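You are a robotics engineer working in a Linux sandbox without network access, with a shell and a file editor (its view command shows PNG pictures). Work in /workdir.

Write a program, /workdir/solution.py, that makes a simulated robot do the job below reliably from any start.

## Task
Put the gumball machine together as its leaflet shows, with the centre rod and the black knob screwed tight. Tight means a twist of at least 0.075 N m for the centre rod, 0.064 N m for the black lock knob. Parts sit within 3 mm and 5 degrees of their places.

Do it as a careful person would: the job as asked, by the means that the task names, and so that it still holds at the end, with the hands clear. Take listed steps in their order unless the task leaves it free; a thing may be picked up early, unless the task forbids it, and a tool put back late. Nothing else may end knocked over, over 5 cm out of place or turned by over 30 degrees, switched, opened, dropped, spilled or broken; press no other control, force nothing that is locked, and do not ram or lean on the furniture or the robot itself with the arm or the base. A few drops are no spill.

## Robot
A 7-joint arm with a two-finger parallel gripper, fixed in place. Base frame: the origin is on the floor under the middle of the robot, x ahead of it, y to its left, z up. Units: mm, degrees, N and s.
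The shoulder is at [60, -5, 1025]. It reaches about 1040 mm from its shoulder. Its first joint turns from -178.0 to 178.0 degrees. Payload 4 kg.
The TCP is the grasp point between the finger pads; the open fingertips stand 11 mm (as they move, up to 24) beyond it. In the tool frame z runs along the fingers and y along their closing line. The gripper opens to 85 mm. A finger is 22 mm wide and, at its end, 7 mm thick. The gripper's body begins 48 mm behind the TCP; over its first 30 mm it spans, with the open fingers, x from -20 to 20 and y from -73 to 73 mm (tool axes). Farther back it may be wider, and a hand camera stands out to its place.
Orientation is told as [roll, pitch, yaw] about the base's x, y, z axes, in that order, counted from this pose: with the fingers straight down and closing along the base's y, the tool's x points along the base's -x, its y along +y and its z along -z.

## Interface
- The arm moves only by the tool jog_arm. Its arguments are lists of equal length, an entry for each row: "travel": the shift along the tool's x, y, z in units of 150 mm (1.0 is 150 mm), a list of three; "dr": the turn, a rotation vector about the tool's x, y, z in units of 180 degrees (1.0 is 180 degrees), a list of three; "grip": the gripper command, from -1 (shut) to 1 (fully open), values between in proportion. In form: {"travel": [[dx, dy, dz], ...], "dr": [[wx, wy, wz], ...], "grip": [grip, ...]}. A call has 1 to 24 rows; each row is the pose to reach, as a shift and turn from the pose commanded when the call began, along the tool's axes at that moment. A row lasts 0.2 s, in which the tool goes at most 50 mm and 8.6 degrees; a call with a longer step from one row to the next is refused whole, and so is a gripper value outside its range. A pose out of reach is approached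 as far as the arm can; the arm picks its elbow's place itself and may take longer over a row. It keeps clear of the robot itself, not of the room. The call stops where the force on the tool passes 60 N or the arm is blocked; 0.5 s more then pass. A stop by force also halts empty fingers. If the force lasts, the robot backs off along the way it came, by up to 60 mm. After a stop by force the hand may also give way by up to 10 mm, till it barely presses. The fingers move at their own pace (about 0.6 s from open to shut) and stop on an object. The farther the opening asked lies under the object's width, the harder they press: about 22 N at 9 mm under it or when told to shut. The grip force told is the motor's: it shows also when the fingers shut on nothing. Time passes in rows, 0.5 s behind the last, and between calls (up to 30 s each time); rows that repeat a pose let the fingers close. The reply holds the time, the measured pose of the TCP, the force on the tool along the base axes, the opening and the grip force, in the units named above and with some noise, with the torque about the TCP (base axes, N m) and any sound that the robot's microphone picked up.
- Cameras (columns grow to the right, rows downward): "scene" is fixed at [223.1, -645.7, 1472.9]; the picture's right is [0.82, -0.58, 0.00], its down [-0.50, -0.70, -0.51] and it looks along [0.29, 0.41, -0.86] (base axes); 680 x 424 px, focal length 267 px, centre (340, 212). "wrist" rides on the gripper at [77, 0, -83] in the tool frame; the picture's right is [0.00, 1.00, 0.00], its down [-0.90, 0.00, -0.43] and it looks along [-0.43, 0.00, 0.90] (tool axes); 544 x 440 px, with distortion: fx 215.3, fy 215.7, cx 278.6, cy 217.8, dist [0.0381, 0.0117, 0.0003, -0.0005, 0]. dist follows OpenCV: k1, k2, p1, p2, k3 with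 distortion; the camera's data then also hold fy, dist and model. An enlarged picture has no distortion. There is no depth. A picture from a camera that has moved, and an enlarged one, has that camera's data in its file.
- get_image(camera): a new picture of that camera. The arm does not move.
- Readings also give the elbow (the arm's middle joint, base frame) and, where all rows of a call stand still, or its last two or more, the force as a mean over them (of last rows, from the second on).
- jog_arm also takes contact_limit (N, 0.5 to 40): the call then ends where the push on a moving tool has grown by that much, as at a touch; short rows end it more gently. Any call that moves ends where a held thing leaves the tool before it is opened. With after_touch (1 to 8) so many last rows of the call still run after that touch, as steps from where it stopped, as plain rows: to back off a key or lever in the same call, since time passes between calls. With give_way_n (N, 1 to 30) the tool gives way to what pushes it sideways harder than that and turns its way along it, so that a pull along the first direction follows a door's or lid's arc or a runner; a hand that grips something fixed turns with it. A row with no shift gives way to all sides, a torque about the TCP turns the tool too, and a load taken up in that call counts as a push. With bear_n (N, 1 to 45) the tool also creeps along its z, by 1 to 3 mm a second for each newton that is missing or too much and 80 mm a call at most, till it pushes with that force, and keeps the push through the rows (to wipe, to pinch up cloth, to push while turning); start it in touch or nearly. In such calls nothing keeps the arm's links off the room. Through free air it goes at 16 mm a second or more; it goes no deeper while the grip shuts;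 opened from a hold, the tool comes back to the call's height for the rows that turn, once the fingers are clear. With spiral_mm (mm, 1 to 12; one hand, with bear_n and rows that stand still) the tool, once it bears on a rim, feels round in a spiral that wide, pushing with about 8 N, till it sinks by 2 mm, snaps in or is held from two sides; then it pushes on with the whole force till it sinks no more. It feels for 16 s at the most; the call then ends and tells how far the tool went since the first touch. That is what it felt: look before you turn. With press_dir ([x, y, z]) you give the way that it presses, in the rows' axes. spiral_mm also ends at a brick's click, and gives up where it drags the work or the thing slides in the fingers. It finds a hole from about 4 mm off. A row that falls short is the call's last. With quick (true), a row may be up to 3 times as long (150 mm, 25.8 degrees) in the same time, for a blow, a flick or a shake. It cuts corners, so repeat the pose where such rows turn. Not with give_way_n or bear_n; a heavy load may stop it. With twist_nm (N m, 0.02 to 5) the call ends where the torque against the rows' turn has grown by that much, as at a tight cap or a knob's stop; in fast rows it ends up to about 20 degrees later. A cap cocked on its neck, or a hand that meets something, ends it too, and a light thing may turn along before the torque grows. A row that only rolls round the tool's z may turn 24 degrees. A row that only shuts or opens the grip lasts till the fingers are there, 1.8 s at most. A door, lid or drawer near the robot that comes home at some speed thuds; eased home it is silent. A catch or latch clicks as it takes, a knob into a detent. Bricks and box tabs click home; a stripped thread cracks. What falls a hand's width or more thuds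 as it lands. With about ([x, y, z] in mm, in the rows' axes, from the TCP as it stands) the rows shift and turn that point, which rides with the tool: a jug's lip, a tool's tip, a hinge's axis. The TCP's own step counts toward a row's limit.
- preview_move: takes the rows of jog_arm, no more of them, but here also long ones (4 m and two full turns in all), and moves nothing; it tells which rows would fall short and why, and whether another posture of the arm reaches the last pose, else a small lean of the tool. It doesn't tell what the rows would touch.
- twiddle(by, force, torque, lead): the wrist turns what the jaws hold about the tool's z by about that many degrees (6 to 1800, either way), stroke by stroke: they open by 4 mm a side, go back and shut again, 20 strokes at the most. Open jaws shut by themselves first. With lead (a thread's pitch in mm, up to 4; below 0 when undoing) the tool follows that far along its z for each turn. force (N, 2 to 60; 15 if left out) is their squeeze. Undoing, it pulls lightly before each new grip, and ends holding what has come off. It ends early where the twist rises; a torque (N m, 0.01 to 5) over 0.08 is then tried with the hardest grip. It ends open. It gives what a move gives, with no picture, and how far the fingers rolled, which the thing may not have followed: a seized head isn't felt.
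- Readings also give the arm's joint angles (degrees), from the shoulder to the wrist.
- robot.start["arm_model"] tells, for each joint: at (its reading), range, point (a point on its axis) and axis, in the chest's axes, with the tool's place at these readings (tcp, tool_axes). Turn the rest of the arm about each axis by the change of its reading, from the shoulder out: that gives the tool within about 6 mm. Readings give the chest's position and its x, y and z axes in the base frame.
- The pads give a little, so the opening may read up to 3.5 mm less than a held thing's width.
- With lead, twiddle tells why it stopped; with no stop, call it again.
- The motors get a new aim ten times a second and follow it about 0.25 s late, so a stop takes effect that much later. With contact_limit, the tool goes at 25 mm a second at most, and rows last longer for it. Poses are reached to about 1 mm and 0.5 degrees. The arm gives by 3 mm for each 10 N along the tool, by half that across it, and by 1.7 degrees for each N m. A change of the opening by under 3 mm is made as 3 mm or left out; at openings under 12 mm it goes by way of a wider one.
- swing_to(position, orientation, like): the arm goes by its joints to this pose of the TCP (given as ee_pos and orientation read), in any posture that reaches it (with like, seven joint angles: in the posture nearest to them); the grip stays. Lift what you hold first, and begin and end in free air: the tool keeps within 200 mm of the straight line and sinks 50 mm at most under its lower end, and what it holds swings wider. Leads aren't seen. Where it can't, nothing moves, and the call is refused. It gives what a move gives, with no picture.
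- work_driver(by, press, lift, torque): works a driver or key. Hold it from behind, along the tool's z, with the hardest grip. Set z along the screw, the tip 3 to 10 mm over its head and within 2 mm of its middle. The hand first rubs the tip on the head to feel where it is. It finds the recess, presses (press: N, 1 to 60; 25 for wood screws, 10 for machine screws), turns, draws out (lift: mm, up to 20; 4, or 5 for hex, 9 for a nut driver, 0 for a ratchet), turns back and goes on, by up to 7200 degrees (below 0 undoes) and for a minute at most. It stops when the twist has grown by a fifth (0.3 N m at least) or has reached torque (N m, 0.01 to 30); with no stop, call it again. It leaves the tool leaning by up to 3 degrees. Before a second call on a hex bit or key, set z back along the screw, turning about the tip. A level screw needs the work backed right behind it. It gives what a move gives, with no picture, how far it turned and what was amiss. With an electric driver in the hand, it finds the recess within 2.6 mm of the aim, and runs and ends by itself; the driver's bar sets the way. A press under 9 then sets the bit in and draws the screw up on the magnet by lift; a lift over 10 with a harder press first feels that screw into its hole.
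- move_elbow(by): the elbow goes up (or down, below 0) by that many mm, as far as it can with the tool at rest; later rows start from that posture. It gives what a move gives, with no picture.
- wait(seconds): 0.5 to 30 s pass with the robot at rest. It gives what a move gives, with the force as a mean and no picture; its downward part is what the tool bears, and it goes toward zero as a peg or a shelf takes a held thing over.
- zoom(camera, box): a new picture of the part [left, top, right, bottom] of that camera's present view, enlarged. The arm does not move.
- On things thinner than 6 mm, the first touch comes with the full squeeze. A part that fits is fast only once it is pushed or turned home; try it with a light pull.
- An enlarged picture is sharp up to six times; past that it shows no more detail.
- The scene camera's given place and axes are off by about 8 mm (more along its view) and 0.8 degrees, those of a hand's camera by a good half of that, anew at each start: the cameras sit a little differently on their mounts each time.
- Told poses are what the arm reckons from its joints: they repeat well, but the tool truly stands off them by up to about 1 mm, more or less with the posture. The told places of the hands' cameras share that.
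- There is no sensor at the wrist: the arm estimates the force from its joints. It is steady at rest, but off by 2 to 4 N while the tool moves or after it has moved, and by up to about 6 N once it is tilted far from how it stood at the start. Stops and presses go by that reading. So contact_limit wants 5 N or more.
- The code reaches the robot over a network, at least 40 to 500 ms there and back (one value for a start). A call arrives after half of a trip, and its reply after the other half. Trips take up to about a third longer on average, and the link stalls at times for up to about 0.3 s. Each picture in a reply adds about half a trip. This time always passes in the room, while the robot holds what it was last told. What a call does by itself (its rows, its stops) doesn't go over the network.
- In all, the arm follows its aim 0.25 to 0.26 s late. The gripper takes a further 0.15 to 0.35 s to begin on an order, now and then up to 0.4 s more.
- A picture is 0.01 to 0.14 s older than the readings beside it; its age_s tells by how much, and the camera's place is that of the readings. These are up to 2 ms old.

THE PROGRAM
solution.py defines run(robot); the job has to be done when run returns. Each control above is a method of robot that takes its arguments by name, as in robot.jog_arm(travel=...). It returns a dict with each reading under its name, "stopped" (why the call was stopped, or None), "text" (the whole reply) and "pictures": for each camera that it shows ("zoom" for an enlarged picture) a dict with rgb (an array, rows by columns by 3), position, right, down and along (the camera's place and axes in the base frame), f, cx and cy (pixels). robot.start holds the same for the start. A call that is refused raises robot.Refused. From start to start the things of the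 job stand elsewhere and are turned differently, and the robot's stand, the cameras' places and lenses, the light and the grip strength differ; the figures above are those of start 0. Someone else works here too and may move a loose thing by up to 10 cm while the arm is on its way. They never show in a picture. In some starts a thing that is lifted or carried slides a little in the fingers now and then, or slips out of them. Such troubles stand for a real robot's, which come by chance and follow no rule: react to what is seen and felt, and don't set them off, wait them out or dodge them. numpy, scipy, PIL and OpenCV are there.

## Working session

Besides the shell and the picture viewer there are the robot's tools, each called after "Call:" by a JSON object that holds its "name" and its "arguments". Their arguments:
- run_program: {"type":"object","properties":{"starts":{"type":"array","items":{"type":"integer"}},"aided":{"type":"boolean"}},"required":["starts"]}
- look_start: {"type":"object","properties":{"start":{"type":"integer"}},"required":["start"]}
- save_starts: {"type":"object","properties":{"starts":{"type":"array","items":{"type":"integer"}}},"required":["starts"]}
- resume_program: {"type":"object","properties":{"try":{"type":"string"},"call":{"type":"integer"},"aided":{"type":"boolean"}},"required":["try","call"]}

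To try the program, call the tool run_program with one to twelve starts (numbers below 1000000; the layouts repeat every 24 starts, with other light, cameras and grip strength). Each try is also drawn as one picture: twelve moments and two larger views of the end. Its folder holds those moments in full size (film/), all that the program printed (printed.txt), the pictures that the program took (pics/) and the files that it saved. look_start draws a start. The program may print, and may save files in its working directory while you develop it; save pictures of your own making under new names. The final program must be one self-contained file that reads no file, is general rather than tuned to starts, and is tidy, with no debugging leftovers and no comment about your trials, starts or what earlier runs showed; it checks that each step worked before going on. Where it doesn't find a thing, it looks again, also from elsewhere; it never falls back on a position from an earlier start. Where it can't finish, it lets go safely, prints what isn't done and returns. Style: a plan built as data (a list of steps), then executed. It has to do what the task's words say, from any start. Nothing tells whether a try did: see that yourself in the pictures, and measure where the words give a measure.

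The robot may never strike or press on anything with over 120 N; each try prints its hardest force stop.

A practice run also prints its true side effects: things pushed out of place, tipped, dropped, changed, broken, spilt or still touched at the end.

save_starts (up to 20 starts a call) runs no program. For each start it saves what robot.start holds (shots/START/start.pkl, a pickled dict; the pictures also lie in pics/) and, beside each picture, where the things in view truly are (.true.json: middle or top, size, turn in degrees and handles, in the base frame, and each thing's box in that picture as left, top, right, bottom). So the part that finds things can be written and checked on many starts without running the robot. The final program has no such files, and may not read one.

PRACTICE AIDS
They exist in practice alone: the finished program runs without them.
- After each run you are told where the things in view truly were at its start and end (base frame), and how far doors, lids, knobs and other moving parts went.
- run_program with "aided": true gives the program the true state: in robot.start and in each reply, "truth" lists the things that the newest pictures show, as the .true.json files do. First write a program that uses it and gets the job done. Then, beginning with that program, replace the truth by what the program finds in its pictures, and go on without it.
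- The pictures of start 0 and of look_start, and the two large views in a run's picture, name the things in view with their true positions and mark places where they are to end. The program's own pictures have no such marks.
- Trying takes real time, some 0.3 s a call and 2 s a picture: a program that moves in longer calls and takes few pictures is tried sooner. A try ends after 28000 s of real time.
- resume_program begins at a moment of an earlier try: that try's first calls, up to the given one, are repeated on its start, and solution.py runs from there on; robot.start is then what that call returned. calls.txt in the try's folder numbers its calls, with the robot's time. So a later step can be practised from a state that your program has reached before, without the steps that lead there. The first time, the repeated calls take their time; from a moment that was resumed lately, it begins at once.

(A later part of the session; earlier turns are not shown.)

Call:
{"name": "run_program", "arguments": {"starts": [96,97,98,99,101,102,103,105,107,109,110,112]}}

```text
start 96: the program ran to its end; ended at 882 s after 380 calls; force stops 0; side effects: none; picture: runs/044_start96/film.png
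truly, at the start (base frame, mm): red machine body middle [435.0, -524.0, 804.0], turned -134.0 degrees; gumball chute middle [241.0, -520.0, 761.0], turned -135.0 degrees; coin mechanism middle [349.0, -456.0, 762.0], turned 84.0 degrees; red hopper middle [537.0, -261.0, 756.0], turned -136.0 degrees; white dosing wheel middle [271.0, -719.0, 755.0], turned -135.0 degrees; silver brush plate middle [182.0, -624.0, 751.0], turned -135.0 degrees; clear globe middle [655.0, -394.0, 796.0], turned 172.0 degrees; red globe lid middle [347.0, -612.0, 757.0], turned -62.0 degrees; centre rod middle [540.0, -429.0, 812.0], turned -136.0 degrees; black lock knob middle [439.0, -315.0, 753.0], turned 93.0 degrees; grey parts tray middle [569.0, -352.0, 749.0], turned -136.0 degrees; orange t-shirt middle [816.0, -190.0, 766.0], its own corners (two of the hem, then the upper outer ends) [[833.0, -183.0, 741.0], [768.0, -166.0, 741.0], [727.0, -156.0, 745.0], [914.0, -195.0, 741.0]], the middle of its top edge [734.0, -109.0, 741.0], 24% lying open
truly, at the end (base frame, mm): red machine body middle [435.0, -524.0, 804.0], turned -134.0 degrees; gumball chute middle [392.0, -482.0, 769.0], turned -134.0 degrees; coin mechanism middle [392.0, -482.0, 810.0], turned -134.0 degrees; red hopper middle [438.0, -526.0, 847.0], turned -166.0 degrees; white dosing wheel middle [437.0, -526.0, 850.0], turned -134.0 degrees; silver brush plate middle [437.0, -526.0, 856.0], turned -135.0 degrees; clear globe middle [438.0, -525.0, 903.0], turned 143.0 degrees; red globe lid middle [437.0, -525.0, 962.0], turned -46.0 degrees; black lock knob middle [437.0, -526.0, 986.0], turned 93.0 degrees
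truly, parts that move: drawer lock key turns from 0 (shut) to 90 (open) degrees: 0 at the start, 0 to 0 on the way, 0 at the end
The machine is put together.
FINISHED
real 1556 cpu 51 MB 202

start 97: the program ran to its end; ended at 1215 s after 499 calls; force stops 0; side effects: none; picture: runs/044_start97/film.png
truly, at the start (base frame, mm): red machine body middle [298.0, -568.0, 804.0], turned -142.0 degrees; gumball chute middle [86.0, -553.0, 761.0], turned 32.0 degrees; coin mechanism middle [156.0, -622.0, 767.0], turned -134.0 degrees; red hopper middle [366.0, -286.0, 756.0], turned 54.0 degrees; white dosing wheel middle [155.0, -801.0, 755.0], turned 42.0 degrees; silver brush plate middle [38.0, -669.0, 751.0], turned -134.0 degrees; clear globe middle [469.0, -431.0, 796.0], turned -140.0 degrees; red globe lid middle [230.0, -692.0, 757.0], turned -134.0 degrees; centre rod middle [379.0, -453.0, 812.0], turned -139.0 degrees; black lock knob middle [417.0, -515.0, 753.0], turned -80.0 degrees; orange t-shirt middle [639.0, -225.0, 766.0], its own corners (two of the hem, then the upper outer ends) [[657.0, -218.0, 741.0], [591.0, -201.0, 741.0], [550.0, -191.0, 745.0], [737.0, -230.0, 741.0]], the middle of its top edge [557.0, -144.0, 741.0], 24% lying open; grey parts tray middle [413.0, -377.0, 749.0], turned -139.0 degrees; yellow plug middle [768.0, -100.0, 748.0], turned -135.0 degrees
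truly, at the end (base frame, mm): red machine body middle [260.0, -514.0, 804.0], turned -145.0 degrees; gumball chute middle [225.0, -466.0, 769.0], turned -145.0 degrees; coin mechanism middle [225.0, -466.0, 810.0], turned -145.0 degrees; red hopper middle [261.0, -517.0, 847.0], turned 28.0 degrees; white dosing wheel middle [261.0, -517.0, 850.0], turned 96.0 degrees; silver brush plate middle [261.0, -517.0, 856.0], turned -146.0 degrees; clear globe middle [261.0, -516.0, 903.0], turned -167.0 degrees; red globe lid middle [261.0, -517.0, 962.0], turned -137.0 degrees; black lock knob middle [261.0, -517.0, 986.0], turned -173.0 degrees; grey parts tray middle [413.0, -377.0, 749.0], turned -139.0 degrees
truly, parts that move: drawer lock key turns from 0 (shut) to 90 (open) degrees: 0 at the start, 0 to 0 on the way, 0 at the end
Setback: the pictures of the body do not agree.
Setback: the fingers did not get hold of the chute.
Setback: the fingers did not get hold of the chute.
Setback: the chute is not where it was.
[147] SHOW found chute [ 349.2 -623.4  757. ] lean 0.0
The machine is put together.
FINISHED
real 1899 cpu 114 MB 203

start 98: the program ran to its end; ended at 903 s after 382 calls; force stops 0; side effects: none; picture: runs/044_start98/film.png
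truly, at the start (base frame, mm): red machine body middle [376.0, -442.0, 804.0], turned -139.0 degrees; gumball chute middle [211.0, -476.0, 761.0], turned -137.0 degrees; coin mechanism middle [270.0, -538.0, 767.0], turned -137.0 degrees; red hopper middle [482.0, -206.0, 756.0], turned -133.0 degrees; white dosing wheel middle [235.0, -676.0, 755.0], turned -137.0 degrees; silver brush plate middle [149.0, -578.0, 751.0], turned -137.0 degrees; clear globe middle [611.0, -329.0, 796.0], turned -137.0 degrees; red globe lid middle [327.0, -584.0, 757.0], turned -34.0 degrees; centre rod middle [494.0, -374.0, 812.0], turned -133.0 degrees; black lock knob middle [369.0, -275.0, 753.0], turned 29.0 degrees; grey parts tray middle [520.0, -295.0, 749.0], turned -133.0 degrees; orange t-shirt middle [780.0, -155.0, 766.0], its own corners (two of the hem, then the upper outer ends) [[798.0, -148.0, 741.0], [733.0, -131.0, 741.0], [692.0, -120.0, 745.0], [878.0, -159.0, 741.0]], the middle of its top edge [698.0, -74.0, 741.0], 24% lying open
truly, at the end (base frame, mm): red machine body middle [376.0, -442.0, 804.0], turned -139.0 degrees; gumball chute middle [337.0, -397.0, 769.0], turned -139.0 degrees; coin mechanism middle [337.0, -397.0, 810.0], turned -139.0 degrees; red hopper middle [378.0, -444.0, 847.0], turned -167.0 degrees; white dosing wheel middle [379.0, -444.0, 850.0], turned -139.0 degrees; silver brush plate middle [378.0, -444.0, 856.0], turned -139.0 degrees; clear globe middle [378.0, -444.0, 903.0], turned -156.0 degrees; red globe lid middle [378.0, -444.0, 962.0], turned -23.0 degrees; black lock knob middle [378.0, -445.0, 986.0], turned 12.0 degrees; grey parts tray middle [520.0, -295.0, 749.0], turned -133.0 degrees
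The machine is put together.
FINISHED
real 1650 cpu 58 MB 206

start 99: the program ran to its end; ended at 1154 s after 451 calls; force stops 0; side effects: none; picture: runs/044_start99/film.png
truly, at the start (base frame, mm): red machine body middle [458.0, -502.0, 804.0], turned -136.0 degrees; gumball chute middle [223.0, -508.0, 761.0], turned 32.0 degrees; coin mechanism middle [337.0, -617.0, 766.0], turned 48.0 degrees; red hopper middle [542.0, -252.0, 756.0], turned -135.0 degrees; white dosing wheel middle [263.0, -719.0, 755.0], turned -137.0 degrees; silver brush plate middle [177.0, -622.0, 751.0], turned -137.0 degrees; clear globe middle [666.0, -349.0, 796.0], turned 94.0 degrees; red globe lid middle [409.0, -680.0, 758.0], turned 84.0 degrees; centre rod middle [548.0, -421.0, 812.0], turned -135.0 degrees; black lock knob middle [523.0, -384.0, 753.0], turned 82.0 degrees; grey parts tray middle [266.0, -647.0, 748.0], turned -137.0 degrees
truly, at the end (base frame, mm): red machine body middle [458.0, -502.0, 804.0], turned -136.0 degrees; gumball chute middle [416.0, -459.0, 769.0], turned -136.0 degrees; coin mechanism middle [416.0, -459.0, 810.0], turned -136.0 degrees; red hopper middle [461.0, -504.0, 847.0], turned -167.0 degrees; white dosing wheel middle [460.0, -504.0, 850.0], turned -137.0 degrees; silver brush plate middle [460.0, -504.0, 856.0], turned -137.0 degrees; clear globe middle [460.0, -504.0, 903.0], turned 78.0 degrees; red globe lid middle [460.0, -504.0, 962.0], turned 88.0 degrees; black lock knob middle [460.0, -504.0, 986.0], turned 81.0 degrees; grey parts tray middle [576.0, -343.0, 749.0], turned -135.0 degrees
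truly, parts that move: drawer lock key turns from 0 (shut) to 90 (open) degrees: 0 at the start, 0 to 0 on the way, 0 at the end
[358] STOP jog_arm stopped in row 6: the held thing left the tool; the commande F [-0.6, -
Setback: the arm stopped on its way (stopped in row 6: the held thing left the tool; the commanded pose is now the measured one).
[370] SHOW found lid [ 406.4 -665.7  758. ] lean 0.0
Setback: the machine was not seen where it was.
The machine is put together.
FINISHED
real 1840 cpu 83 MB 209

start 101: the program ran to its end; ended at 1034 s after 358 calls; force stops 0; side effects: none; picture: runs/044_start101/film.png
truly, at the start (base frame, mm): red machine body middle [372.0, -449.0, 804.0], turned -124.0 degrees; gumball chute middle [170.0, -449.0, 761.0], turned -135.0 degrees; coin mechanism middle [243.0, -387.0, 762.0], turned -17.0 degrees; red hopper middle [460.0, -163.0, 756.0], turned -138.0 degrees; white dosing wheel middle [205.0, -673.0, 755.0], turned -45.0 degrees; silver brush plate middle [144.0, -569.0, 751.0], turned -131.0 degrees; clear globe middle [561.0, -275.0, 796.0], turned -138.0 degrees; red globe lid middle [303.0, -581.0, 757.0], turned -135.0 degrees; centre rod middle [457.0, -332.0, 812.0], turned -138.0 degrees; black lock knob middle [413.0, -306.0, 753.0], turned -34.0 degrees; grey parts tray middle [202.0, -576.0, 748.0], turned -135.0 degrees
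truly, at the end (base frame, mm): red machine body middle [372.0, -449.0, 804.0], turned -124.0 degrees; gumball chute middle [322.0, -416.0, 769.0], turned -124.0 degrees; coin mechanism middle [323.0, -415.0, 810.0], turned -124.0 degrees; red hopper middle [375.0, -450.0, 847.0], turned -172.0 degrees; white dosing wheel middle [375.0, -450.0, 850.0], turned -4.0 degrees; silver brush plate middle [374.0, -451.0, 856.0], turned -125.0 degrees; clear globe middle [375.0, -451.0, 903.0], turned -157.0 degrees; red globe lid middle [375.0, -451.0, 962.0], turned -123.0 degrees; black lock knob middle [375.0, -451.0, 986.0], turned -129.0 degrees; grey parts tray middle [490.0, -255.0, 749.0], turned -138.0 degrees; grey parts tray middle [202.0, -576.0, 748.0], turned -135.0 degrees
truly, parts that move: drawer lock key turns from 0 (shut) to 90 (open) degrees: 0 at the start, 0 to 0 on the way, 0 at the end
The machine is put together.
FINISHED
real 1685 cpu 52 MB 203

start 102: the program ran to its end; ended at 1015 s after 409 calls; force stops 0; side effects: none; picture: runs/044_start102/film.png
truly, at the start (base frame, mm): red machine body middle [380.0, -590.0, 804.0], turned 30.0 degrees; gumball chute middle [280.0, -455.0, 757.0], turned -55.0 degrees; coin mechanism middle [217.0, -487.0, 762.0], turned 156.0 degrees; red hopper middle [472.0, -350.0, 756.0], turned -47.0 degrees; white dosing wheel middle [179.0, -754.0, 755.0], turned -40.0 degrees; silver brush plate middle [83.0, -641.0, 751.0], turned -163.0 degrees; clear globe middle [571.0, -457.0, 796.0], turned -135.0 degrees; red globe lid middle [267.0, -687.0, 757.0], turned -135.0 degrees; centre rod middle [468.0, -473.0, 812.0], turned -136.0 degrees; black lock knob middle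 [412.0, -433.0, 753.0], turned 141.0 degrees; grey parts tray middle [166.0, -682.0, 748.0], turned -135.0 degrees
truly, at the end (base frame, mm): red machine body middle [357.0, -554.0, 804.0], turned -178.0 degrees; gumball chute middle [354.0, -495.0, 769.0], turned -178.0 degrees; coin mechanism middle [355.0, -495.0, 810.0], turned -178.0 degrees; red hopper middle [357.0, -557.0, 847.0], turned -74.0 degrees; white dosing wheel middle [357.0, -557.0, 850.0], turned -58.0 degrees; silver brush plate middle [357.0, -558.0, 856.0], turned -178.0 degrees; clear globe middle [358.0, -557.0, 903.0], turned -160.0 degrees; red globe lid middle [357.0, -557.0, 962.0], turned -118.0 degrees; black lock knob middle [357.0, -557.0, 986.0], turned 42.0 degrees; grey parts tray middle [498.0, -396.0, 749.0], turned -136.0 degrees
truly, parts that move: drawer lock key turns from 0 (shut) to 90 (open) degrees: 0 at the start, 0 to 0 on the way, 0 at the end
[53] SHOW found globe [ 603.4 -427.2  796. ] lean 0.0
The machine is put together.
FINISHED
real 1798 cpu 100 MB 206

start 103: the program ran to its end; ended at 1058 s after 471 calls; force stops 0; side effects: none; picture: runs/044_start103/film.png
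truly, at the start (base frame, mm): red machine body middle [300.0, -572.0, 804.0], turned -141.0 degrees; gumball chute middle [92.0, -586.0, 761.0], turned 53.0 degrees; coin mechanism middle [210.0, -433.0, 762.0], turned -158.0 degrees; red hopper middle [384.0, -324.0, 756.0], turned -1.0 degrees; white dosing wheel middle [170.0, -817.0, 755.0], turned -86.0 degrees; silver brush plate middle [40.0, -695.0, 751.0], turned -135.0 degrees; clear globe middle [523.0, -437.0, 796.0], turned 173.0 degrees; red globe lid middle [246.0, -713.0, 758.0], turned 180.0 degrees; centre rod middle [402.0, -484.0, 812.0], turned -136.0 degrees; black lock knob middle [445.0, -527.0, 753.0], turned -59.0 degrees; orange t-shirt middle [674.0, -261.0, 766.0], its own corners (two of the hem, then the upper outer ends) [[692.0, -254.0, 741.0], [627.0, -237.0, 741.0], [586.0, -226.0, 745.0], [772.0, -265.0, 741.0]], the middle of its top edge [592.0, -180.0, 741.0], 24% lying open; grey parts tray middle [431.0, -406.0, 749.0], turned -136.0 degrees; yellow plug middle [803.0, -136.0, 748.0], turned -135.0 degrees; yellow lead middle [817.0, -73.0, 743.0]
truly, at the end (base frame, mm): red machine body middle [294.0, -579.0, 804.0], turned -156.0 degrees; gumball chute middle [269.0, -525.0, 769.0], turned -155.0 degrees; coin mechanism middle [270.0, -525.0, 810.0], turned -156.0 degrees; red hopper middle [296.0, -582.0, 847.0], turned -22.0 degrees; white dosing wheel middle [296.0, -582.0, 850.0], turned -36.0 degrees; silver brush plate middle [295.0, -582.0, 856.0], turned -157.0 degrees; clear globe middle [296.0, -582.0, 903.0], turned 152.0 degrees; red globe lid middle [295.0, -582.0, 962.0], turned -172.0 degrees; black lock knob middle [295.0, -582.0, 986.0], turned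 -80.0 degrees; grey parts tray middle [431.0, -406.0, 749.0], turned -136.0 degrees
Setback: the pictures of the body do not agree.
Setback: the fingers did not get hold of the chute.
The machine is put together.
FINISHED
real 1750 cpu 88 MB 207

start 105: the program ran to its end; ended at 1079 s after 422 calls; force stops 0; side effects: none; picture: runs/044_start105/film.png
truly, at the start (base frame, mm): red machine body middle [396.0, -467.0, 804.0], turned -135.0 degrees; gumball chute middle [324.0, -367.0, 757.0], turned 114.0 degrees; coin mechanism middle [441.0, -568.0, 762.0], turned -90.0 degrees; red hopper middle [510.0, -208.0, 756.0], turned -139.0 degrees; white dosing wheel middle [256.0, -707.0, 755.0], turned -136.0 degrees; silver brush plate middle [168.0, -610.0, 751.0], turned -136.0 degrees; clear globe middle [609.0, -321.0, 796.0], turned -139.0 degrees; red globe lid middle [323.0, -603.0, 757.0], turned 103.0 degrees; centre rod middle [505.0, -376.0, 812.0], turned -139.0 degrees; black lock knob middle [530.0, -418.0, 753.0], turned 179.0 degrees; grey parts tray middle [538.0, -300.0, 749.0], turned -139.0 degrees
truly, at the end (base frame, mm): red machine body middle [396.0, -467.0, 804.0], turned -135.0 degrees; gumball chute middle [354.0, -424.0, 769.0], turned -135.0 degrees; coin mechanism middle [353.0, -425.0, 810.0], turned -135.0 degrees; red hopper middle [399.0, -469.0, 847.0], turned -170.0 degrees; white dosing wheel middle [398.0, -469.0, 850.0], turned -135.0 degrees; silver brush plate middle [398.0, -469.0, 856.0], turned -136.0 degrees; clear globe middle [399.0, -469.0, 903.0], turned -169.0 degrees; red globe lid middle [398.0, -469.0, 962.0], turned 103.0 degrees; black lock knob middle [398.0,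 -469.0, 986.0], turned 89.0 degrees; grey parts tray middle [538.0, -300.0, 749.0], turned -139.0 degrees
Setback: the brush plate is not where it was.
[255] SHOW found brush plate [ 218.7 -679.5  751.7] lean 0.0
The machine is put together.
FINISHED
real 1699 cpu 66 MB 208

start 107: the program ran to its end; ended at 877 s after 358 calls; force stops 0; side effects: none; picture: runs/044_start107/film.png
truly, at the start (base frame, mm): red machine body middle [410.0, -492.0, 804.0], turned -132.0 degrees; gumball chute middle [317.0, -341.0, 757.0], turned 161.0 degrees; coin mechanism middle [253.0, -513.0, 766.0], turned -154.0 degrees; red hopper middle [511.0, -218.0, 756.0], turned -136.0 degrees; white dosing wheel middle [217.0, -668.0, 755.0], turned -42.0 degrees; silver brush plate middle [118.0, -581.0, 751.0], turned -122.0 degrees; clear globe middle [615.0, -326.0, 796.0], turned -136.0 degrees; red globe lid middle [325.0, -599.0, 757.0], turned 1.0 degrees; centre rod middle [514.0, -386.0, 812.0], turned -136.0 degrees; black lock knob middle [482.0, -347.0, 753.0], turned -169.0 degrees
truly, at the end (base frame, mm): red machine body middle [410.0, -492.0, 804.0], turned -133.0 degrees; gumball chute middle [365.0, -452.0, 769.0], turned -133.0 degrees; coin mechanism middle [365.0, -452.0, 810.0], turned -133.0 degrees; red hopper middle [412.0, -494.0, 847.0], turned -161.0 degrees; white dosing wheel middle [411.0, -494.0, 850.0], turned -12.0 degrees; silver brush plate middle [412.0, -494.0, 856.0], turned -133.0 degrees; clear globe middle [412.0, -495.0, 903.0], turned -157.0 degrees; red globe lid middle [412.0, -495.0, 962.0], turned 3.0 degrees; black lock knob middle [412.0, -494.0, 986.0], turned 165.0 degrees; grey parts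 tray middle [543.0, -309.0, 749.0], turned -136.0 degrees
truly, parts that move: drawer lock key turns from 0 (shut) to 90 (open) degrees: 0 at the start, 0 to 0 on the way, 0 at the end
[54] SHOW found globe [ 641.3 -340.6  796.6] lean 0.0
The machine is put together.
FINISHED
real 1624 cpu 72 MB 205

start 109: the program ran to its end; ended at 982 s after 386 calls; force stops 0; side effects: none; picture: runs/044_start109/film.png
truly, at the start (base frame, mm): red machine body middle [314.0, -525.0, 804.0], turned -141.0 degrees; gumball chute middle [237.0, -388.0, 757.0], turned 136.0 degrees; coin mechanism middle [160.0, -580.0, 767.0], turned -135.0 degrees; red hopper middle [403.0, -249.0, 756.0], turned -135.0 degrees; white dosing wheel middle [114.0, -720.0, 755.0], turned -53.0 degrees; silver brush plate middle [40.0, -624.0, 751.0], turned -135.0 degrees; clear globe middle [494.0, -364.0, 796.0], turned -143.0 degrees; red globe lid middle [277.0, -672.0, 758.0], turned 60.0 degrees; centre rod middle [410.0, -418.0, 812.0], turned -135.0 degrees; black lock knob middle [288.0, -298.0, 753.0], turned -72.0 degrees; grey parts tray middle [131.0, -647.0, 748.0], turned -135.0 degrees; grey parts tray middle [438.0, -340.0, 749.0], turned -135.0 degrees
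truly, at the end (base frame, mm): red machine body middle [314.0, -525.0, 804.0], turned -141.0 degrees; gumball chute middle [276.0, -478.0, 769.0], turned -141.0 degrees; coin mechanism middle [276.0, -478.0, 810.0], turned -141.0 degrees; red hopper middle [316.0, -527.0, 847.0], turned -157.0 degrees; white dosing wheel middle [316.0, -527.0, 850.0], turned -21.0 degrees; silver brush plate middle [316.0, -527.0, 856.0], turned -142.0 degrees; clear globe middle [316.0, -527.0, 903.0], turned -149.0 degrees; red globe lid middle [316.0, -527.0, 962.0], turned 68.0 degrees; black lock knob middle [316.0, -527.0, 986.0], turned -107.0 degrees; grey parts tray middle [438.0, -340.0, 749.0], turned -135.0 degrees
truly, parts that move: drawer lock key turns from 0 (shut) to 90 (open) degrees: 0 at the start, 0 to 0 on the way, 0 at the end
The machine is put together.
FINISHED
real 1695 cpu 53 MB 206

start 110: the program ran to its end; ended at 1074 s after 468 calls; force stops 0; side effects: none; picture: runs/044_start110/film.png
truly, at the start (base frame, mm): red machine body middle [241.0, -458.0, 804.0], turned 41.0 degrees; gumball chute middle [231.0, -626.0, 761.0], turned -15.0 degrees; coin mechanism middle [143.0, -540.0, 766.0], turned -2.0 degrees; red hopper middle [415.0, -263.0, 756.0], turned -140.0 degrees; white dosing wheel middle [183.0, -714.0, 755.0], turned -147.0 degrees; silver brush plate middle [7.0, -607.0, 751.0], turned 19.0 degrees; clear globe middle [511.0, -378.0, 796.0], turned -140.0 degrees; red globe lid middle [382.0, -572.0, 753.0], turned -128.0 degrees; centre rod middle [406.0, -431.0, 812.0], turned -140.0 degrees; black lock knob middle [378.0, -390.0, 753.0], turned -126.0 degrees; grey parts tray middle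 [126.0, -632.0, 748.0], turned -134.0 degrees
truly, at the end (base frame, mm): red machine body middle [252.0, -454.0, 804.0], turned 161.0 degrees; red hopper middle [252.0, -457.0, 847.0], turned 175.0 degrees; white dosing wheel middle [252.0, -456.0, 850.0], turned -79.0 degrees; silver brush plate middle [252.0, -457.0, 856.0], turned 162.0 degrees; clear globe middle [253.0, -457.0, 903.0], turned -159.0 degrees; red globe lid middle [252.0, -456.0, 962.0], turned -134.0 degrees; black lock knob middle [251.0, -457.0, 986.0], turned -142.0 degrees; grey parts tray middle [441.0, -356.0, 749.0], turned -140.0 degrees
truly, parts that move: drawer lock key turns from 0 (shut) to 90 (open) degrees: 0 at the start, 0 to 0 on the way, 0 at the end
[209] STOP jog_arm stopped in row 11: the held thing left the tool; the command F [1.9, 0.
Setback: the arm stopped on its way (stopped in row 11: the held thing left the tool; the commanded pose is now the measured one).
[232] SHOW found hopper [ 157.7 -395.4  757.2] lean 6.9
The machine is put together.
FINISHED
real 1838 cpu 101 MB 203

start 112: the program ran to its end; ended at 981 s after 388 calls; force stops 0; side effects: none; picture: runs/044_start112/film.png
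truly, at the start (base frame, mm): red machine body middle [402.0, -530.0, 804.0], turned -141.0 degrees; gumball chute middle [348.0, -690.0, 761.0], turned 35.0 degrees; coin mechanism middle [299.0, -427.0, 762.0], turned -113.0 degrees; red hopper middle [473.0, -247.0, 756.0], turned -135.0 degrees; white dosing wheel middle [221.0, -761.0, 755.0], turned 119.0 degrees; silver brush plate middle [89.0, -628.0, 751.0], turned -165.0 degrees; clear globe middle [580.0, -353.0, 796.0], turned -135.0 degrees; red globe lid middle [292.0, -631.0, 757.0], turned 134.0 degrees; centre rod middle [479.0, -415.0, 812.0], turned -135.0 degrees; black lock knob middle [541.0, -478.0, 753.0], turned 31.0 degrees; grey parts tray middle [508.0, -337.0, 749.0], turned -135.0 degrees
truly, at the end (base frame, mm): red machine body middle [402.0, -530.0, 804.0], turned -141.0 degrees; gumball chute middle [364.0, -484.0, 769.0], turned -141.0 degrees; coin mechanism middle [364.0, -484.0, 810.0], turned -141.0 degrees; red hopper middle [404.0, -532.0, 847.0], turned -171.0 degrees; white dosing wheel middle [404.0, -533.0, 850.0], turned 98.0 degrees; silver brush plate middle [404.0, -533.0, 856.0], turned -142.0 degrees; clear globe middle [405.0, -533.0, 903.0], turned -146.0 degrees; red globe lid middle [404.0, -533.0, 962.0], turned 128.0 degrees; black lock knob middle [404.0, -533.0, 986.0], turned -4.0 degrees; grey parts tray middle [508.0, -337.0, 749.0], turned -135.0 degrees
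truly, parts that move: drawer lock key turns from 0 (shut) to 90 (open) degrees: 0 at the start, 0 to 0 on the way, 0 at the end
[54] SHOW found globe [ 565.3 -400.9  796.3] lean 0.0
The machine is put together.
FINISHED
real 1697 cpu 69 MB 211
```

```bash
cd /workdir; grep -h calibrated runs/044_start*/log.txt; dev/L 044_start97 0 150 150 | head -70; dev/L 044_start103 0 150 150 | head -50
```

```text
[19] calibrated 0.4 [72.5 70.4 72.5 64.  67.3 65.3]
[18] calibrated 0.6 [66.  63.6 67.8 69.  58.6 66.4]
[19] calibrated 2.0 [ 5.4  7.1 10.6  6.2  9.2  7.6]
[37] calibrated 0.4 [70.9 64.3 72.7 66.3 60.9 73.9]
[19] calibrated 0.6 [76.8 66.9 70.8 65.2 67.2 69.1]
[18] calibrated 0.5 [76.  70.5 72.3 68.6 70.3 68.9]
[18] calibrated 0.4 [72.5 63.5 69.4 65.  60.6 70.3]
[19] calibrated 0.6 [68.9 67.5 71.2 64.  61.4 65.8]
[18] calibrated 0.6 [66.4 60.  66.  58.4 50.2 55.7]
[19] calibrated 0.4 [74.2 74.8 70.  65.2 67.7 71.4]
[18] calibrated 2.8 [67.3 63.8  8.7 11.1  6.5 11.4]
[36] calibrated 0.6 [68.8 65.9 67.7 67.6 61.3 68.7]
[19] calibrated 0.6 [70.3 60.2 66.6 59.6 57.  69.4]
[19] calibrated 0.5 [72.  65.4 69.4 58.4 59.  62.8]
[2] swing_to [-67  19   3  69  -1  92   1]
[4] body body sup 0.59 seen 1.00 d [0. 0. 0.] rot [0. 0. 0.]
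[18] calibrated 2.8 [67.3 63.8  8.7 11.1  6.5 11.4]
[18] SETBACK the pictures of the body do not agree
[20] body body sup 0.66 seen 1.00 d [0. 0. 0.] rot [0. 0. 0.]
[36] calibrated 0.6 [68.8 65.9 67.7 67.6 61.3 68.7]
[59] sight centr sup 0.45 seen 1.00 d [ 0.5 -0.3  0. ] rot [-0.1 -0.1  0. ]
[63] sight globe sup 0.31 seen 1.00 d [ 0.1  0.2 -1. ] rot [-0.1  0.1  0. ]
[63] workability 1.3
[63] == chute
[63] workability 1.3
[67] sight chute sup 0.66 seen 1.00 d [-0.  -0.6 -1.1] rot [ 1.3  0.7 -0.2]
[67] grasp 3.0 roll -155.1 tilt 14.0
[71] sight chute sup 0.70 seen 1.00 d [-0.1  1.   0. ] rot [-0.1 -0.2  0.1]
[76] closed 10.5 off [-0.3 -0.1  6.2] True
[78] SETBACK the fingers did not get hold of the chute
[79] == chute
[79] workability 1.3
[85] sight chute sup 0.61 seen 1.00 d [ 0.6 -1.1  0.3] rot [ 0.1 -0.1  0.4]
[89] sight chute sup 0.68 seen 1.00 d [-0.4  0.3  0.3] rot [-0.1 -0.1 -0.4]
[89] aside chute [ 355.5 -637.7  740.4] False lean 0.0 w 5 tilts 0.3 0.0 cost 2.6
[92] sight chute sup 0.67 seen 0.94 d [-0.2  0.  -0. ] rot [-0.2 -0.5 -0.7]
[98] closed -1.1 off [ 0.2 -0.3 -0.2] False
[100] held chute sup 0.55 seen 0.64 d [ 0.9 -0.2 -0.7] rot [-0.7 -0.  -0.3]
[103] held chute sup 0.62 seen 0.67 d [ 0.6 -0.1  0.5] rot [-0.8 -0.1  0.6]
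[116] sight chute sup 0.52 seen 1.00 d [-0.7  1.3 -1.5] rot [-2.7 -1.5 -0.4]
[116] grasp 1.3 roll -0.4 tilt 14.0
[119] sight chute sup 0.65 seen 1.00 d [ 0.3 -0.5  0. ] rot [-1.7 -0.5 -0.1]
[124] closed 10.0 off [-0.5  1.   5. ] True
[126] SETBACK the fingers did not get hold of the chute
[126] == chute
[126] workability 1.3
[130] sight chute sup 0.49 seen 1.00 d [-0.   0.   0.4] rot [ 0.4 -0.1  0.4]
[134] sight chute sup 0.52 seen 1.00 d [-0.6  0.2 -1.8] rot [-0.7 -0.7  0.3]
[134] aside chute [ 362.2 -631.   740.4] False lean 0.0 w 5 tilts 5.4 0.0 cost 2.4
[137] sight chute sup 0.04 seen 0.55 d [ 1.8 -1.3  0.2] rot [-0.1 -0.1 -0.3]
[137] SETBACK the chute is not where it was
[137] == chute
[147] fallen chute sup 0.59 seen 1.00 d [ 0.1  0.  16.6] rot [   2.3   -4.1 -156.1]
[147] SHOW found chute [ 349.2 -623.4  757. ] lean 0.0
[147] workability 1.3
---
[2] swing_to [-66  19   2  69   0  92   0]
[4] body body sup 0.64 seen 1.00 d [0. 0. 0.] rot [0. 0. 0.]
[19] calibrated 2.0 [ 5.4  7.1 10.6  6.2  9.2  7.6]
[19] SETBACK the pictures of the body do not agree
[21] body body sup 0.63 seen 1.00 d [0. 0. 0.] rot [0. 0. 0.]
[37] calibrated 0.4 [70.9 64.3 72.7 66.3 60.9 73.9]
[61] sight centr sup 0.53 seen 1.00 d [ 0.2 -0.2  0.7] rot [-0.  -0.1  0. ]
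[65] sight globe sup 0.33 seen 1.00 d [-0.2  0.2  1.5] rot [ 0.4 -0.1 -0. ]
[65] workability inf
[65] shove 2.1 [-20.  40.   0.] -139.4 0.0
[68] mark body sup 0.79 seen 1.00 d [0.1 0.  0. ] rot [ 0.  0. -0.]
[74] closed 0.0 off [ 0.  -0.5 -0.8] False
[75] slid [-0.4 -4.6  6.8] [ 0.5 -8.5  0.5]
[76] shoved [0.3 1.5 6.4] [-0.2 -6.9 -0.8]
[87] fronts [25.  27.2 23.8 22.7]
[87] machine 0 sup 0.27 seen 1.00 d [ 6.  -9.7 -0. ] rot [ -0.    0.  170.8]
[90] seek 0 sup 0.59 seen 1.00 d [  8.3 -13.4   0. ] rot [ 0.   0.  -9.2]
[97] fronts [64.  50.8 52.3 48.8]
[97] machine 0 sup 0.64 seen 1.00 d [ 0.1  0.1 -0. ] rot [0. 0. 0.]
[97] shove 1.3 [-10.  20.   0.] -148.6 -0.0
[101] mark body sup 0.83 seen 1.00 d [ 0.2 -0.1  0. ] rot [0. 0. 0.]
[107] closed 0.0 off [ 0.1 -0.3 -0.9] False
[108] slid [ 0.1 -3.6  3.8] [ 1.2 -5.9 -4.3]
[109] shoved [-1.2  4.3  2.9] [-0.1 -3.2 -8.5]
[119] fronts [50.4 52.2 49.3 64.9]
[119] machine 0 sup 0.65 seen 1.00 d [ 3.2 -6.3 -0. ] rot [ 0.   0.  -6.9]
[119] == chute
[119] workability 0.7
[125] sight chute sup 0.68 seen 1.00 d [ 0.5 -0.1 -0.4] rot [-0.3 -0.6  0.2]
[125] grasp 1.8 roll -136.2 tilt 14.0
[128] sight chute sup 0.70 seen 1.00 d [-0.4 -0.2 -0. ] rot [-0.1 -0.1 -0.1]
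[133] closed 9.6 off [ 0.5 -0.7  6.8] True
[135] SETBACK the fingers did not get hold of the chute
[136] == chute
[136] workability 0.7
[141] sight chute sup 0.68 seen 1.00 d [0.3 0.5 0.3] rot [ 0.2 -0.1 -0. ]
[146] sight chute sup 0.68 seen 1.00 d [-0.1 -0.2 -0.3] rot [-0.   0.1  0.1]
[146] aside chute [ 162.8 -524.4  740.5] False lean 0.0 w 5 tilts 0.3 0.0 cost 1.3
[149] sight chute sup 0.63 seen 0.95 d [ 0.1 -0.2  0. ] rot [ 0.2 -0.3 -0.2]
---
```

```bash
cd /workdir; cat src/a_frames.py src/b_models.py
```

```text
"""Puts the gumball machine together in the order of its leaflet.

Every part has an edge model that is fitted to pictures of the hand camera: where it lies, how
it sits in the fingers, and whether it has come to rest in its place. Lengths are in mm, angles
in degrees, and a pose is a 4 x 4 matrix.
"""
import copy
from contextlib import contextmanager
from dataclasses import dataclass, replace
from functools import cached_property, lru_cache, partial
from itertools import islice, product

import cv2
import numpy as np
from scipy.ndimage import distance_transform_edt
from scipy.spatial import Delaunay, KDTree
from scipy.spatial.transform import Rotation


class Setback(Exception):
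    """Something did not work out; the step may be tried again."""
    attempts = 1


class Missing(Setback):
    """A whole search has been in vain, which uses up several attempts."""
    attempts = 5


# ---------------------------------------------------------------------------------- frames

X, Y, Z = np.eye(3)


def length(v):
    return np.sqrt(np.einsum("...i,...i", v, v))


def unit(v):
    return v / (length(v)[..., None] + 1e-12)


def wrap(angle, period=360):
    return (angle + period / 2) % period - period / 2


def angle_between(a, b):
    return np.degrees(np.arccos(np.clip(unit(a) @ unit(b), -1, 1)))


def bearing(v):
    return np.degrees(np.arctan2(v[1], v[0]))


def toward(angle):
    return np.array([np.cos(np.radians(angle)), np.sin(np.radians(angle)), 0.0])


def shift(offset):
    pose = np.eye(4)
    pose[:3, 3] = offset
    return pose


def turn(rotation, centre=(0, 0, 0)):
    """The turn by a rotation vector about a point."""
    pose = np.eye(4)
    pose[:3, :3] = cv2.Rodrigues(np.radians(np.asarray(rotation, float)))[0]
    pose[:3, 3] = centre - pose[:3, :3] @ centre
    return pose


def raised(pose, height):
    return shift(Z * height) @ pose


def standing(place, yaw=0.0):
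    return shift(place) @ turn(Z * yaw)


def inverse(pose):
    result = np.eye(4)
    result[:3, :3] = pose[:3, :3].T
    result[:3, 3] = -pose[:3, :3].T @ pose[:3, 3]
    return result


def apply(pose, points):
    points = np.asarray(points, float)
    return cv2.transform(points.reshape(-1, 1, 3), pose[:3]).reshape(points.shape) if points.size else points


def place_of(pose):
    return pose[:3, 3]


def yaw_of(pose):
    return bearing(pose[:3, 0])


def lean_of(pose):
    return angle_between(pose[:3, 2], Z)


def rotation_of(pose):
    return Rotation.from_matrix(pose[:3, :3]).as_rotvec(degrees=True)


def gap_between(a, b):
    """The distance and the angle between two poses."""
    step = inverse(a) @ b
    return length(place_of(step)), length(rotation_of(step))


def motion(amounts):
    """Three shifts and three turns as a pose."""
    return shift(amounts[:3]) @ turn(amounts[3:])


def hand_pose(place, facing, tilt=0.0):
    """Fingers down with the camera on the side `facing`, the tips tilted toward that side."""
    return standing(place, facing) @ turn(X * 180) @ turn(Y * tilt)


# ---------------------------------------------------------------------------------- shapes

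SIGHT_STEPS = np.geomspace(0.8, 220, 56)


def within(points, low, high):
    inside = True
    for axis, (least, most) in enumerate(zip(low, high)):
        inside = inside & (points[..., axis] > least) & (points[..., axis] < most)
    return inside


def line(a, b, spacing=2.5):
    """Points along a straight edge, each with the edge's direction."""
    a, b = np.array(a, float), np.array(b, float)
    count = max(2, round(np.linalg.norm(b - a) / spacing))
    points = a + (b - a) * ((np.arange(count) + 0.5) / count)[:, None]
    return np.hstack([points, np.tile(unit(b - a), (count, 1))])


def ring(radius, z, x=0.0, y=0.0, span=(0, 360), count=None):
    count = count or int(np.clip(radius * 2.2, 24, 90))
    angles = span[0] + (np.arange(count) + 0.5) / count * (span[1] - span[0])
    out = np.array([toward(angle) for angle in angles])
    return np.hstack([out * radius + (x, y, z), np.cross(Z, out)])


def rectangle(x0, x1, y0, y1, z, corner=0.0, spacing=2.5):
    a, b, c, d = x0 + corner, x1 - corner, y0 + corner, y1 - corner
    edges = [line((a, y, z), (b, y, z), spacing) for y in (y0, y1)]
    edges += [line((x, c, z), (x, d, z), spacing) for x in (x0, x1)]
    if corner:
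        edges += [ring(corner, z, x, y, (90 * k, 90 * k + 90), 3)
                  for k, (x, y) in enumerate([(b, d), (a, d), (a, c), (b, c)])]
    return np.vstack(edges)


def uprights(xs, ys, z0, z1, spacing=2.5):
    return np.vstack([line((x, y, z0), (x, y, z1), spacing) for x in xs for y in ys])


def moved(pose, edges):
    return np.concatenate([apply(pose, edges[..., :3]), edges[..., 3:] @ pose[:3, :3].T], -1)


def box(x0, x1, y0, y1, z0, z1, corner=0.0):
    """A solid: a box with rounded upright edges; the last entry is the radius of a bore."""
    return ((x0 + x1) / 2, (y0 + y1) / 2, (z0 + z1) / 2,
            abs(x1 - x0) / 2, abs(y1 - y0) / 2, abs(z1 - z0) / 2, corner, 0.0)


def tube(bore, radius, z0, z1):
    return box(-radius, radius, -radius, radius, z0, z1, radius)[:-1] + (bore,)


class Shape:
    """Solids, for room and for what they hide, and the edges that a picture shows of them."""

    def __init__(self, solids, top=(), others=(), pillars=(), ball=None, paint=None, swatch=None,
                 period=0, disc=False, faint=0.36, sure=0.44):
        self.solids = np.array(solids, float)
        self.top = np.vstack([np.zeros((0, 6)), *top])        # edges that always show from above
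        self.others = np.vstack([np.zeros((0, 6)), *others])
        self.pillars = pillars                                # (radius, z0, z1) of upright cylinders
        self.ball = ball                                      # (radius, z) of a glass sphere
        self.paint = paint                                    # the colour at the swatch's points
        self.swatch = None if swatch is None else swatch[:, :3]
        self.period = period                                  # the turn after which it looks the same
        self.disc = disc                                      # round, but for some marks
        self.faint = faint                                    # with less support it counts as not seen
        self.sure = sure                                      # the support needed where it is not expected
        self.low = (self.solids[:, :3] - self.solids[:, 3:6]).min(0)
        self.high = (self.solids[:, :3] + self.solids[:, 3:6]).max(0)
        self.centre = (self.low + self.high) / 2
        self.radius = np.linalg.norm(self.high - self.centre)

    def distance(self, points, cap):
        """How far points lie outside the solids, up to a cap; below zero inside."""
        nearest = np.full(len(points), float(cap))
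        reach = max(cap, 0)
        near = np.flatnonzero(within(points, self.low - reach, self.high + reach))
        for x, y, z, dx, dy, dz, corner, bore in self.solids if len(near) else ():
            close = near[abs(points[near, 2] - z) < dz + reach]
            u, v, w = (abs(points[close] - (x, y, z)) - (dx - corner, dy - corner, dz)).T
            side = np.hypot(np.maximum(u, 0), np.maximum(v, 0)) + np.minimum(np.maximum(u, v), 0) - corner
            if bore:
                side = np.maximum(side, bore - corner - side)
            gap = np.hypot(np.maximum(side, 0), np.maximum(w, 0)) + np.minimum(np.maximum(side, w), 0)
            nearest[close] = np.minimum(nearest[close], gap)
        return nearest

    @cached_property
    def skin(self):
        """Points all over the solids' surface."""
        patches = []
        for x, y, z, dx, dy, dz, corner, _ in self.solids:
            spacing = np.clip(min(dx, dy) / 3, 4, 14)
            rim = rectangle(x - dx, x + dx, y - dy, y + dy, 0, min(corner, dx, dy), spacing)[:, :3]
            if corner == dx:
                rim = ring(dx, 0, x, y, count=max(12, int(6.3 * dx / spacing)))[:, :3]
            elif not corner:
                rim = np.vstack([rim, [(x + a, y + b, 0) for a in (-dx, dx) for b in (-dy, dy)]])
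            patches += [rim + Z * level for level in np.linspace(z - dz, z + dz, int(2 * dz / spacing) + 2)]
        return np.vstack(patches)

    def around(self, point, reach):
        """The same shape with only the edges near a point."""
        part = copy.copy(self)
        part.top, part.others = (edges[length(edges[:, :3] - point) < reach] for edges in (self.top, self.others))
        part.pillars = [pillar for pillar in self.pillars if pillar[2] > point[2] - reach]
        part.paint = None
        return part

    def outlines(self, eyes):
        """The edges of the round sides as seen from each of some places."""
        found = [np.zeros((len(eyes), 0, 6))]
        side = unit(np.cross(Z, eyes))[:, None]
        for radius, z0, z1 in self.pillars:
            axis = line(Z * z0, Z * z1)
            sight = np.maximum(np.linalg.norm(eyes[:, :2], axis=1), radius)[:, None, None]
            sine = radius / sight
            for sign in (1, -1):
                offset = radius * (sign * side * np.sqrt(1 - sine ** 2) + np.cross(side, Z) * sine)
                found.append(axis + np.concatenate([offset, 0 * offset], 2))
        if self.ball:
            radius, z = self.ball
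            back = (eyes - Z * z)[:, None]
            sine = radius / np.linalg.norm(back, axis=2, keepdims=True)
            up = np.cross(unit(back), side)
            cos, sin = ring(1, 0, count=90).T[:2, :, None]
            points = Z * z + radius * (unit(back) * sine + (side * cos + up * sin) * np.sqrt(1 - sine ** 2))
            found.append(np.concatenate([points, up * cos - side * sin], 2))
        return np.concatenate(found, 1)

    def unhidden(self, edges, eye):
        return edges if self.ball else edges[~self.hides(edges[:, :3], eye, -0.1)]

    def edges(self, eye):
        """The edges that the shape itself does not hide from an eye."""
        return self.unhidden(np.vstack([self.top, self.others, self.outlines(eye[None])[0]]), eye)

    def lying(self, rest):
        """The same shape with those edges for its top that show from above when it lies like `rest`."""
        fallen = copy.copy(self)
        fallen.top = self.unhidden(np.vstack([self.top, self.others]), self.centre + rest[2, :3] * 300)
        fallen.disc, fallen.period = False, 360
        return fallen

    def attitudes(self):
        """The ways in which it may lie after a fall, but for its yaw; broad things only come to lean."""
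        for lean in range(0, 181 if self.high[0] < 32 else 31, 15):
            sides = 1 if self.disc or not self.period else max(1, round(24 * np.sin(np.radians(lean))))
            for side in np.arange(sides) * 360 / sides:
                pose = turn(toward(side) * lean)
                yield raised(pose, -apply(pose, self.skin)[:, 2].min())

    def rights_itself(self, pose):
        """Whether it comes to stand on its base when it is let go at a pose."""
        points, volumes = apply(pose, self.skin), self.solids[:, 3:6].prod(1)
        pivot = points[points[:, 2] < points[:, 2].min() + 0.3].mean(0)
        weight = apply(pose, volumes @ self.solids[:, :3] / volumes.sum())
        return lean_of(pose) < 8 or (pivot - weight) @ unit(pose[:3, 2] * (1, 1, 0)) > 1.5

    def hides(self, points, eye, margin):
        """Which lines of sight from points to an eye come within a margin of the solids."""
        rays, far = unit(eye - points), length(eye - points)
        closest = np.clip(((self.centre - points) * rays).sum(1), 0, far)
        hidden = length(points + rays * closest[:, None] - self.centre) < self.radius
        points, rays, far, steps = points[hidden], rays[hidden], far[hidden], SIGHT_STEPS + max(margin, 0) * 4
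        crossings = (np.unique(self.solids[:, 2]) - points[:, 2:]) / (rays[:, 2:] + 1e-9)
        steps = np.hstack([np.tile(steps, (len(points), 1)), np.maximum(crossings, steps[0])])
        samples = points[:, None] + rays[:, None] * np.minimum(steps, far[:, None] - 30)[..., None]
        hidden[hidden] = (self.distance(samples.reshape(-1, 3), margin) < margin).reshape(steps.shape).any(1)
        return hidden


def face_plate(height):
    """The solid and the edges of the plate by which a front part slides in the rails."""
    top = ([line((-28, y, height - 0.2), (28, y, height - 0.2), 2.5) for y in (-3.8, -0.2)]
           + [line((x, -2.8, height - 0.2), (x, -1.2, height - 0.2), 0.12) for x in (-29.8, 29.8)])
    return (box(-29.7, 29.7, -3.7, -0.3, 0.3, height - 0.3), np.vstack(top),
            np.vstack([uprights((-29.8, 29.8), (-3.8, -0.2), 2, height - 1, spacing=3.5),
                       rectangle(-29.8, 29.8, -3.8, -0.2, 0.2, spacing=3.5)]))


def body_shape():
    sides = (1, -1)
    return Shape(
        [box(-60, 60, -66, 60, 0, 11, 15), box(-47.5, 47.5, -47.5, 47.5, 11, 93.6, 12), tube(0, 8, 94, 127)]
        + [box(30.6 * s, 37 * s, -57.6, -47, 11, 93) for s in sides]
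        + [box(25.2 * s, 30.6 * s, -57.6, -53.3, 11, 93) for s in sides],
        top=[rectangle(-47.6, 47.6, -47.6, 47.6, 93.9, 12), ring(6.4, 129, count=36), ring(5.3, 129, count=36)]
        + [rectangle(33.2 * s, 37 * s, -57.6, -46.6, 94.4, spacing=1.5) for s in sides]
        + [line((25.4 * s, -57.6, 94.4), (30.4 * s, -57.6, 94.4), 1.2) for s in sides],
        others=[rectangle(-59.4, 59.4, -65.4, 59.4, 11.2, 15, spacing=3.5),
                uprights((-37, -25.2, 25.2, 37), (-57.7,), 14, 92, spacing=5)],
        paint="red", swatch=rectangle(-36, 36, -36, 36, 94, spacing=18), period=360)


def chute_shape():
    plate, plate_top, plate_sides = face_plate(35)
    return Shape(
        [plate, box(-16.4, 16.4, -27.5, -25.6, 1.9, 17.6), box(-16.4, 16.4, -27.5, -4, 1.9, 3.3)]
        + [box(14.8 * s, 16.4 * s, -25.6, -4, 1.9, 19.5) for s in (1, -1)],
        top=[plate_top, line((-15.5, -27.7, 17.8), (15.5, -27.7, 17.8), 1.8)]
        + [line((x, -24.5, 19.7), (x, -5.5, 19.7), 1.8) for x in (-16.55, -14.65, 14.65, 16.55)],
        others=[plate_sides, rectangle(-16.6, 16.6, -27.7, -4, 1.7, spacing=3.5),
                uprights((-16.6, 16.6), (-27.7,), 3, 17, spacing=3.5)],
        paint="plain", swatch=rectangle(-15, 15, -25, -2, 20, spacing=10), period=360)


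def coin_shape():
    plate, plate_top, plate_sides = face_plate(47)
    boss = moved(shift((0, 0, 18)) @ turn(X * 90), ring(13, 9.7))
    return Shape(
        [plate, box(-4.6, 4.6, -27.4, -9.5, 6, 26.6), box(-9.5, 9.5, -9.5, -4, 9.5, 26.5)],
        top=[plate_top, rectangle(-4.8, 4.8, -27.6, -9.8, 26.8, 2.3, spacing=1.2)],
        others=[plate_sides, boss, rectangle(-4.8, 4.8, -27.6, -9.8, 5.8, 2.3, spacing=3.5),
                uprights((-4.4, 4.4), (-27.2,), 8, 25, spacing=3.5), line((-8, -3.9, 41), (8, -3.9, 41))],
        paint="gold", swatch=np.vstack([line((-26, -2, 44), (26, -2, 44), 13), line((0, -25, 22), (0, -11, 22), 7),
                                        line((-28, -2, 12), (28, -2, 12), 28)]),
        period=360)


def wheel_shape():
    pockets = [ring(11.4, 10, *toward(angle)[:2] * 30) for angle in (0, 120, 240)]
    return Shape([tube(8.8, 45.9, 0, 9.9), tube(8.8, 14.9, 10, 20), tube(8.8, 13, 20, 21.9)],
                 top=[ring(46, 10), ring(8.7, 22), ring(13, 22), *pockets],
                 others=[ring(46, 0), ring(15, 20)], paint="light", swatch=ring(43.5, 10, count=12), period=120, disc=True)


def plate_shape():
    springs = [line((27, y + side, 3.7), (42, y + side, 3.7)) for y in (-7, 0, 7) for side in (-1.5, 1.5)]
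    return Shape([tube(15.7, 50, 0, 2.5), tube(15.7, 20.4, 2.5, 14.9), box(26, 43, -8, 8, 2.5, 3.5)],
                 top=[ring(50.1, 2.6), ring(15.6, 15), ring(20.5, 15), ring(10.7, 2.7, -31.5, count=48)],
                 others=[ring(20.5, 2.7), *springs], paint="plain", swatch=ring(46, 3, count=12),
                 period=360, disc=True)


def tray_shape():
    return Shape([box(-118, 118, -158, 158, 0, 1, 14)]
                 + [box(112 * s, 119 * s, -150, 150, 0, 11.5) for s in (1, -1)]
                 + [box(-110, 110, 152 * s, 159 * s, 0, 11.5) for s in (1, -1)],
                 top=[rectangle(-119.5, 119.5, -159.5, 159.5, 11.6, 12, spacing=8)],
                 others=[rectangle(-114.5, 114.5, -154.5, 154.5, 11.6, 8, spacing=8)],
                 paint="plain", swatch=rectangle(-105, 105, -145, 145, 4, spacing=40), period=180, faint=0.26)


def leaflet_shape():
    width, height, lean = 212, 303, 29
    sheet = turn(X * (90 - lean))
    slabs = [(z, (z + 20) * np.tan(np.radians(lean))) for z in np.arange(0, 250, 20)]
    return Shape([box(1 - width, width - 1, y + 1, 188, z, z + 20) for z, y in slabs],
                 top=[moved(sheet, line((-width, 0, 0), (width, 0, 0), 6))]
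                 + [moved(sheet, line((x, 0, 0), (x, height / 3, 0), 2.5)) for x in (-width, width)],
                 paint="light", swatch=moved(sheet, line((9 - width, 4, 0), (width - 9, 4, 0), 30)),
                 period=360, faint=0.3)


SHAPES = {
    "body": body_shape(),
    "chute": chute_shape(),
    "coin mechanism": coin_shape(),
    "hopper": Shape([tube(8.8, 53, 0, 3.9), tube(52.8, 55.9, 3.5, 23.9)],
                    top=[ring(56, 24), ring(52.7, 24), ring(8.7, 4, count=36)], others=[ring(56, 3.5)],
                    paint="red", swatch=ring(28, 4, count=12)),
    "dosing wheel": wheel_shape(),
    "brush plate": plate_shape(),
    "centre rod": Shape([tube(0, 3.9, 0, 125), tube(0, 6.9, 10, 14), tube(0, 7.7, 40, 69.8)],
                        top=[ring(3, 126.8, count=28), ring(7.85, 69.9)],
                        others=[ring(7.85, 39.9), ring(7, 14.1), ring(7, 9.9), ring(4, 113.3),
                                ring(4, 70, count=16), ring(3, -0.1, count=16)],
                        pillars=[(4, 72, 123), (8.15, 41, 69), (4, 15, 38), (4, 2, 9)], faint=0.255, sure=0.3),
    "globe": Shape([tube(46, 49, 0, 10), tube(48, 57, 10, 24), tube(56, 61, 24, 62), tube(50, 58, 62, 76),
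                    tube(38, 50, 76, 86), tube(27, 42, 86, 92), tube(26.4, 29, 92, 104)],
                   top=[ring(26.4, 103.8), ring(26.4, 91.7)], others=[ring(29, 103.9), ring(45.8, 0.4)],
                   ball=(60.9, 44), faint=0.16, sure=0.2),
    "lid": Shape([tube(4.8, 24, 0, 8), tube(4.8, 34.8, 8, 9.9), tube(4.8, 24, 10, 14), tube(4.8, 12.9, 14, 25.9)],
                 top=[ring(35, 10), ring(13, 26), ring(4.7, 26)], others=[ring(13, 17)],
                 paint="red", swatch=ring(26, 14, count=12)),
    "knob": Shape([tube(0, 14.1, 0, 14.4), tube(0, 9, 14, 17.5)],
                  top=[ring(14.3, 14.5, count=48)], others=[ring(14.3, 0.2, count=48), ring(4.3, 0)], pillars=[(14.5, 1, 14)],
                  paint="dark", swatch=ring(9, 12, count=10)),
    "first tray": tray_shape(),
    "second tray": tray_shape(),
    "leaflet": leaflet_shape(),
}


def finger_length(opening):
    """How far the fingertips stand beyond the TCP; they swing forward as they close."""
    return np.sqrt(57.15 ** 2 - (opening / 2 - 5) ** 2) - 32.9


@lru_cache(maxsize=None)
def hand_shape(opening):
    half, tip = opening / 2, finger_length(opening)
    solids = [box(-20, 20, -64, 64, -78, -58), box(-38, 38, -45, 45, -140, -78, 30), tube(0, 48, -350, -135),
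              box(60, 103, -19, 19, -116, -76), box(38, 85, -48, 48, -175, -112), box(-68, -38, -22, 22, -175, -115)]
    for side in (1, -1):
        solids += [box(-11, 11, side * half, side * (half + 7.5), tip - 20, tip),
                   box(-11, 11, side * half, side * (half + 13), tip - 38, tip - 20),
                   box(-14, 14, side * (half + 2), side * (half + 31), tip - 56, tip - 38),
                   box(-20, 20, side * half * 0.6, side * (half + 16), -48, tip - 40),
                   box(-20, 20, side * 8, side * 64, -60, -48),
                   box(-14, 14, side * half, side * (0.55 * half + 50), -48, tip - 52)]
    return Shape(solids)


@dataclass
class Thing:
    shape: Shape
    pose: np.ndarray

    @property
    def middle(self):
        return apply(self.pose, self.shape.centre)

    def room_to(self, other, cap):
        """How far the other thing is away, up to a cap; below zero where they overlap."""
        if length(self.middle - other.middle) > self.shape.radius + other.shape.radius + cap:
            return cap
        return min(two.shape.distance(apply(inverse(two.pose) @ one.pose, one.shape.skin), cap).min()
                   for one, two in ((self, other), (other, self)))

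    @property
    def points(self):
        return apply(self.pose, self.shape.skin)

    @property
    def bottom(self):
        return self.points[:, 2].min()

    def covers(self, points, margin=0):
        """Which points lie over or under its footprint."""
        local = apply(inverse(self.pose), points)[:, :2]
        if self.shape.period and not self.shape.disc:
            return within(local, self.shape.low[:2] - margin, self.shape.high[:2] + margin)
        return length(local) < self.shape.high[0] + margin
```

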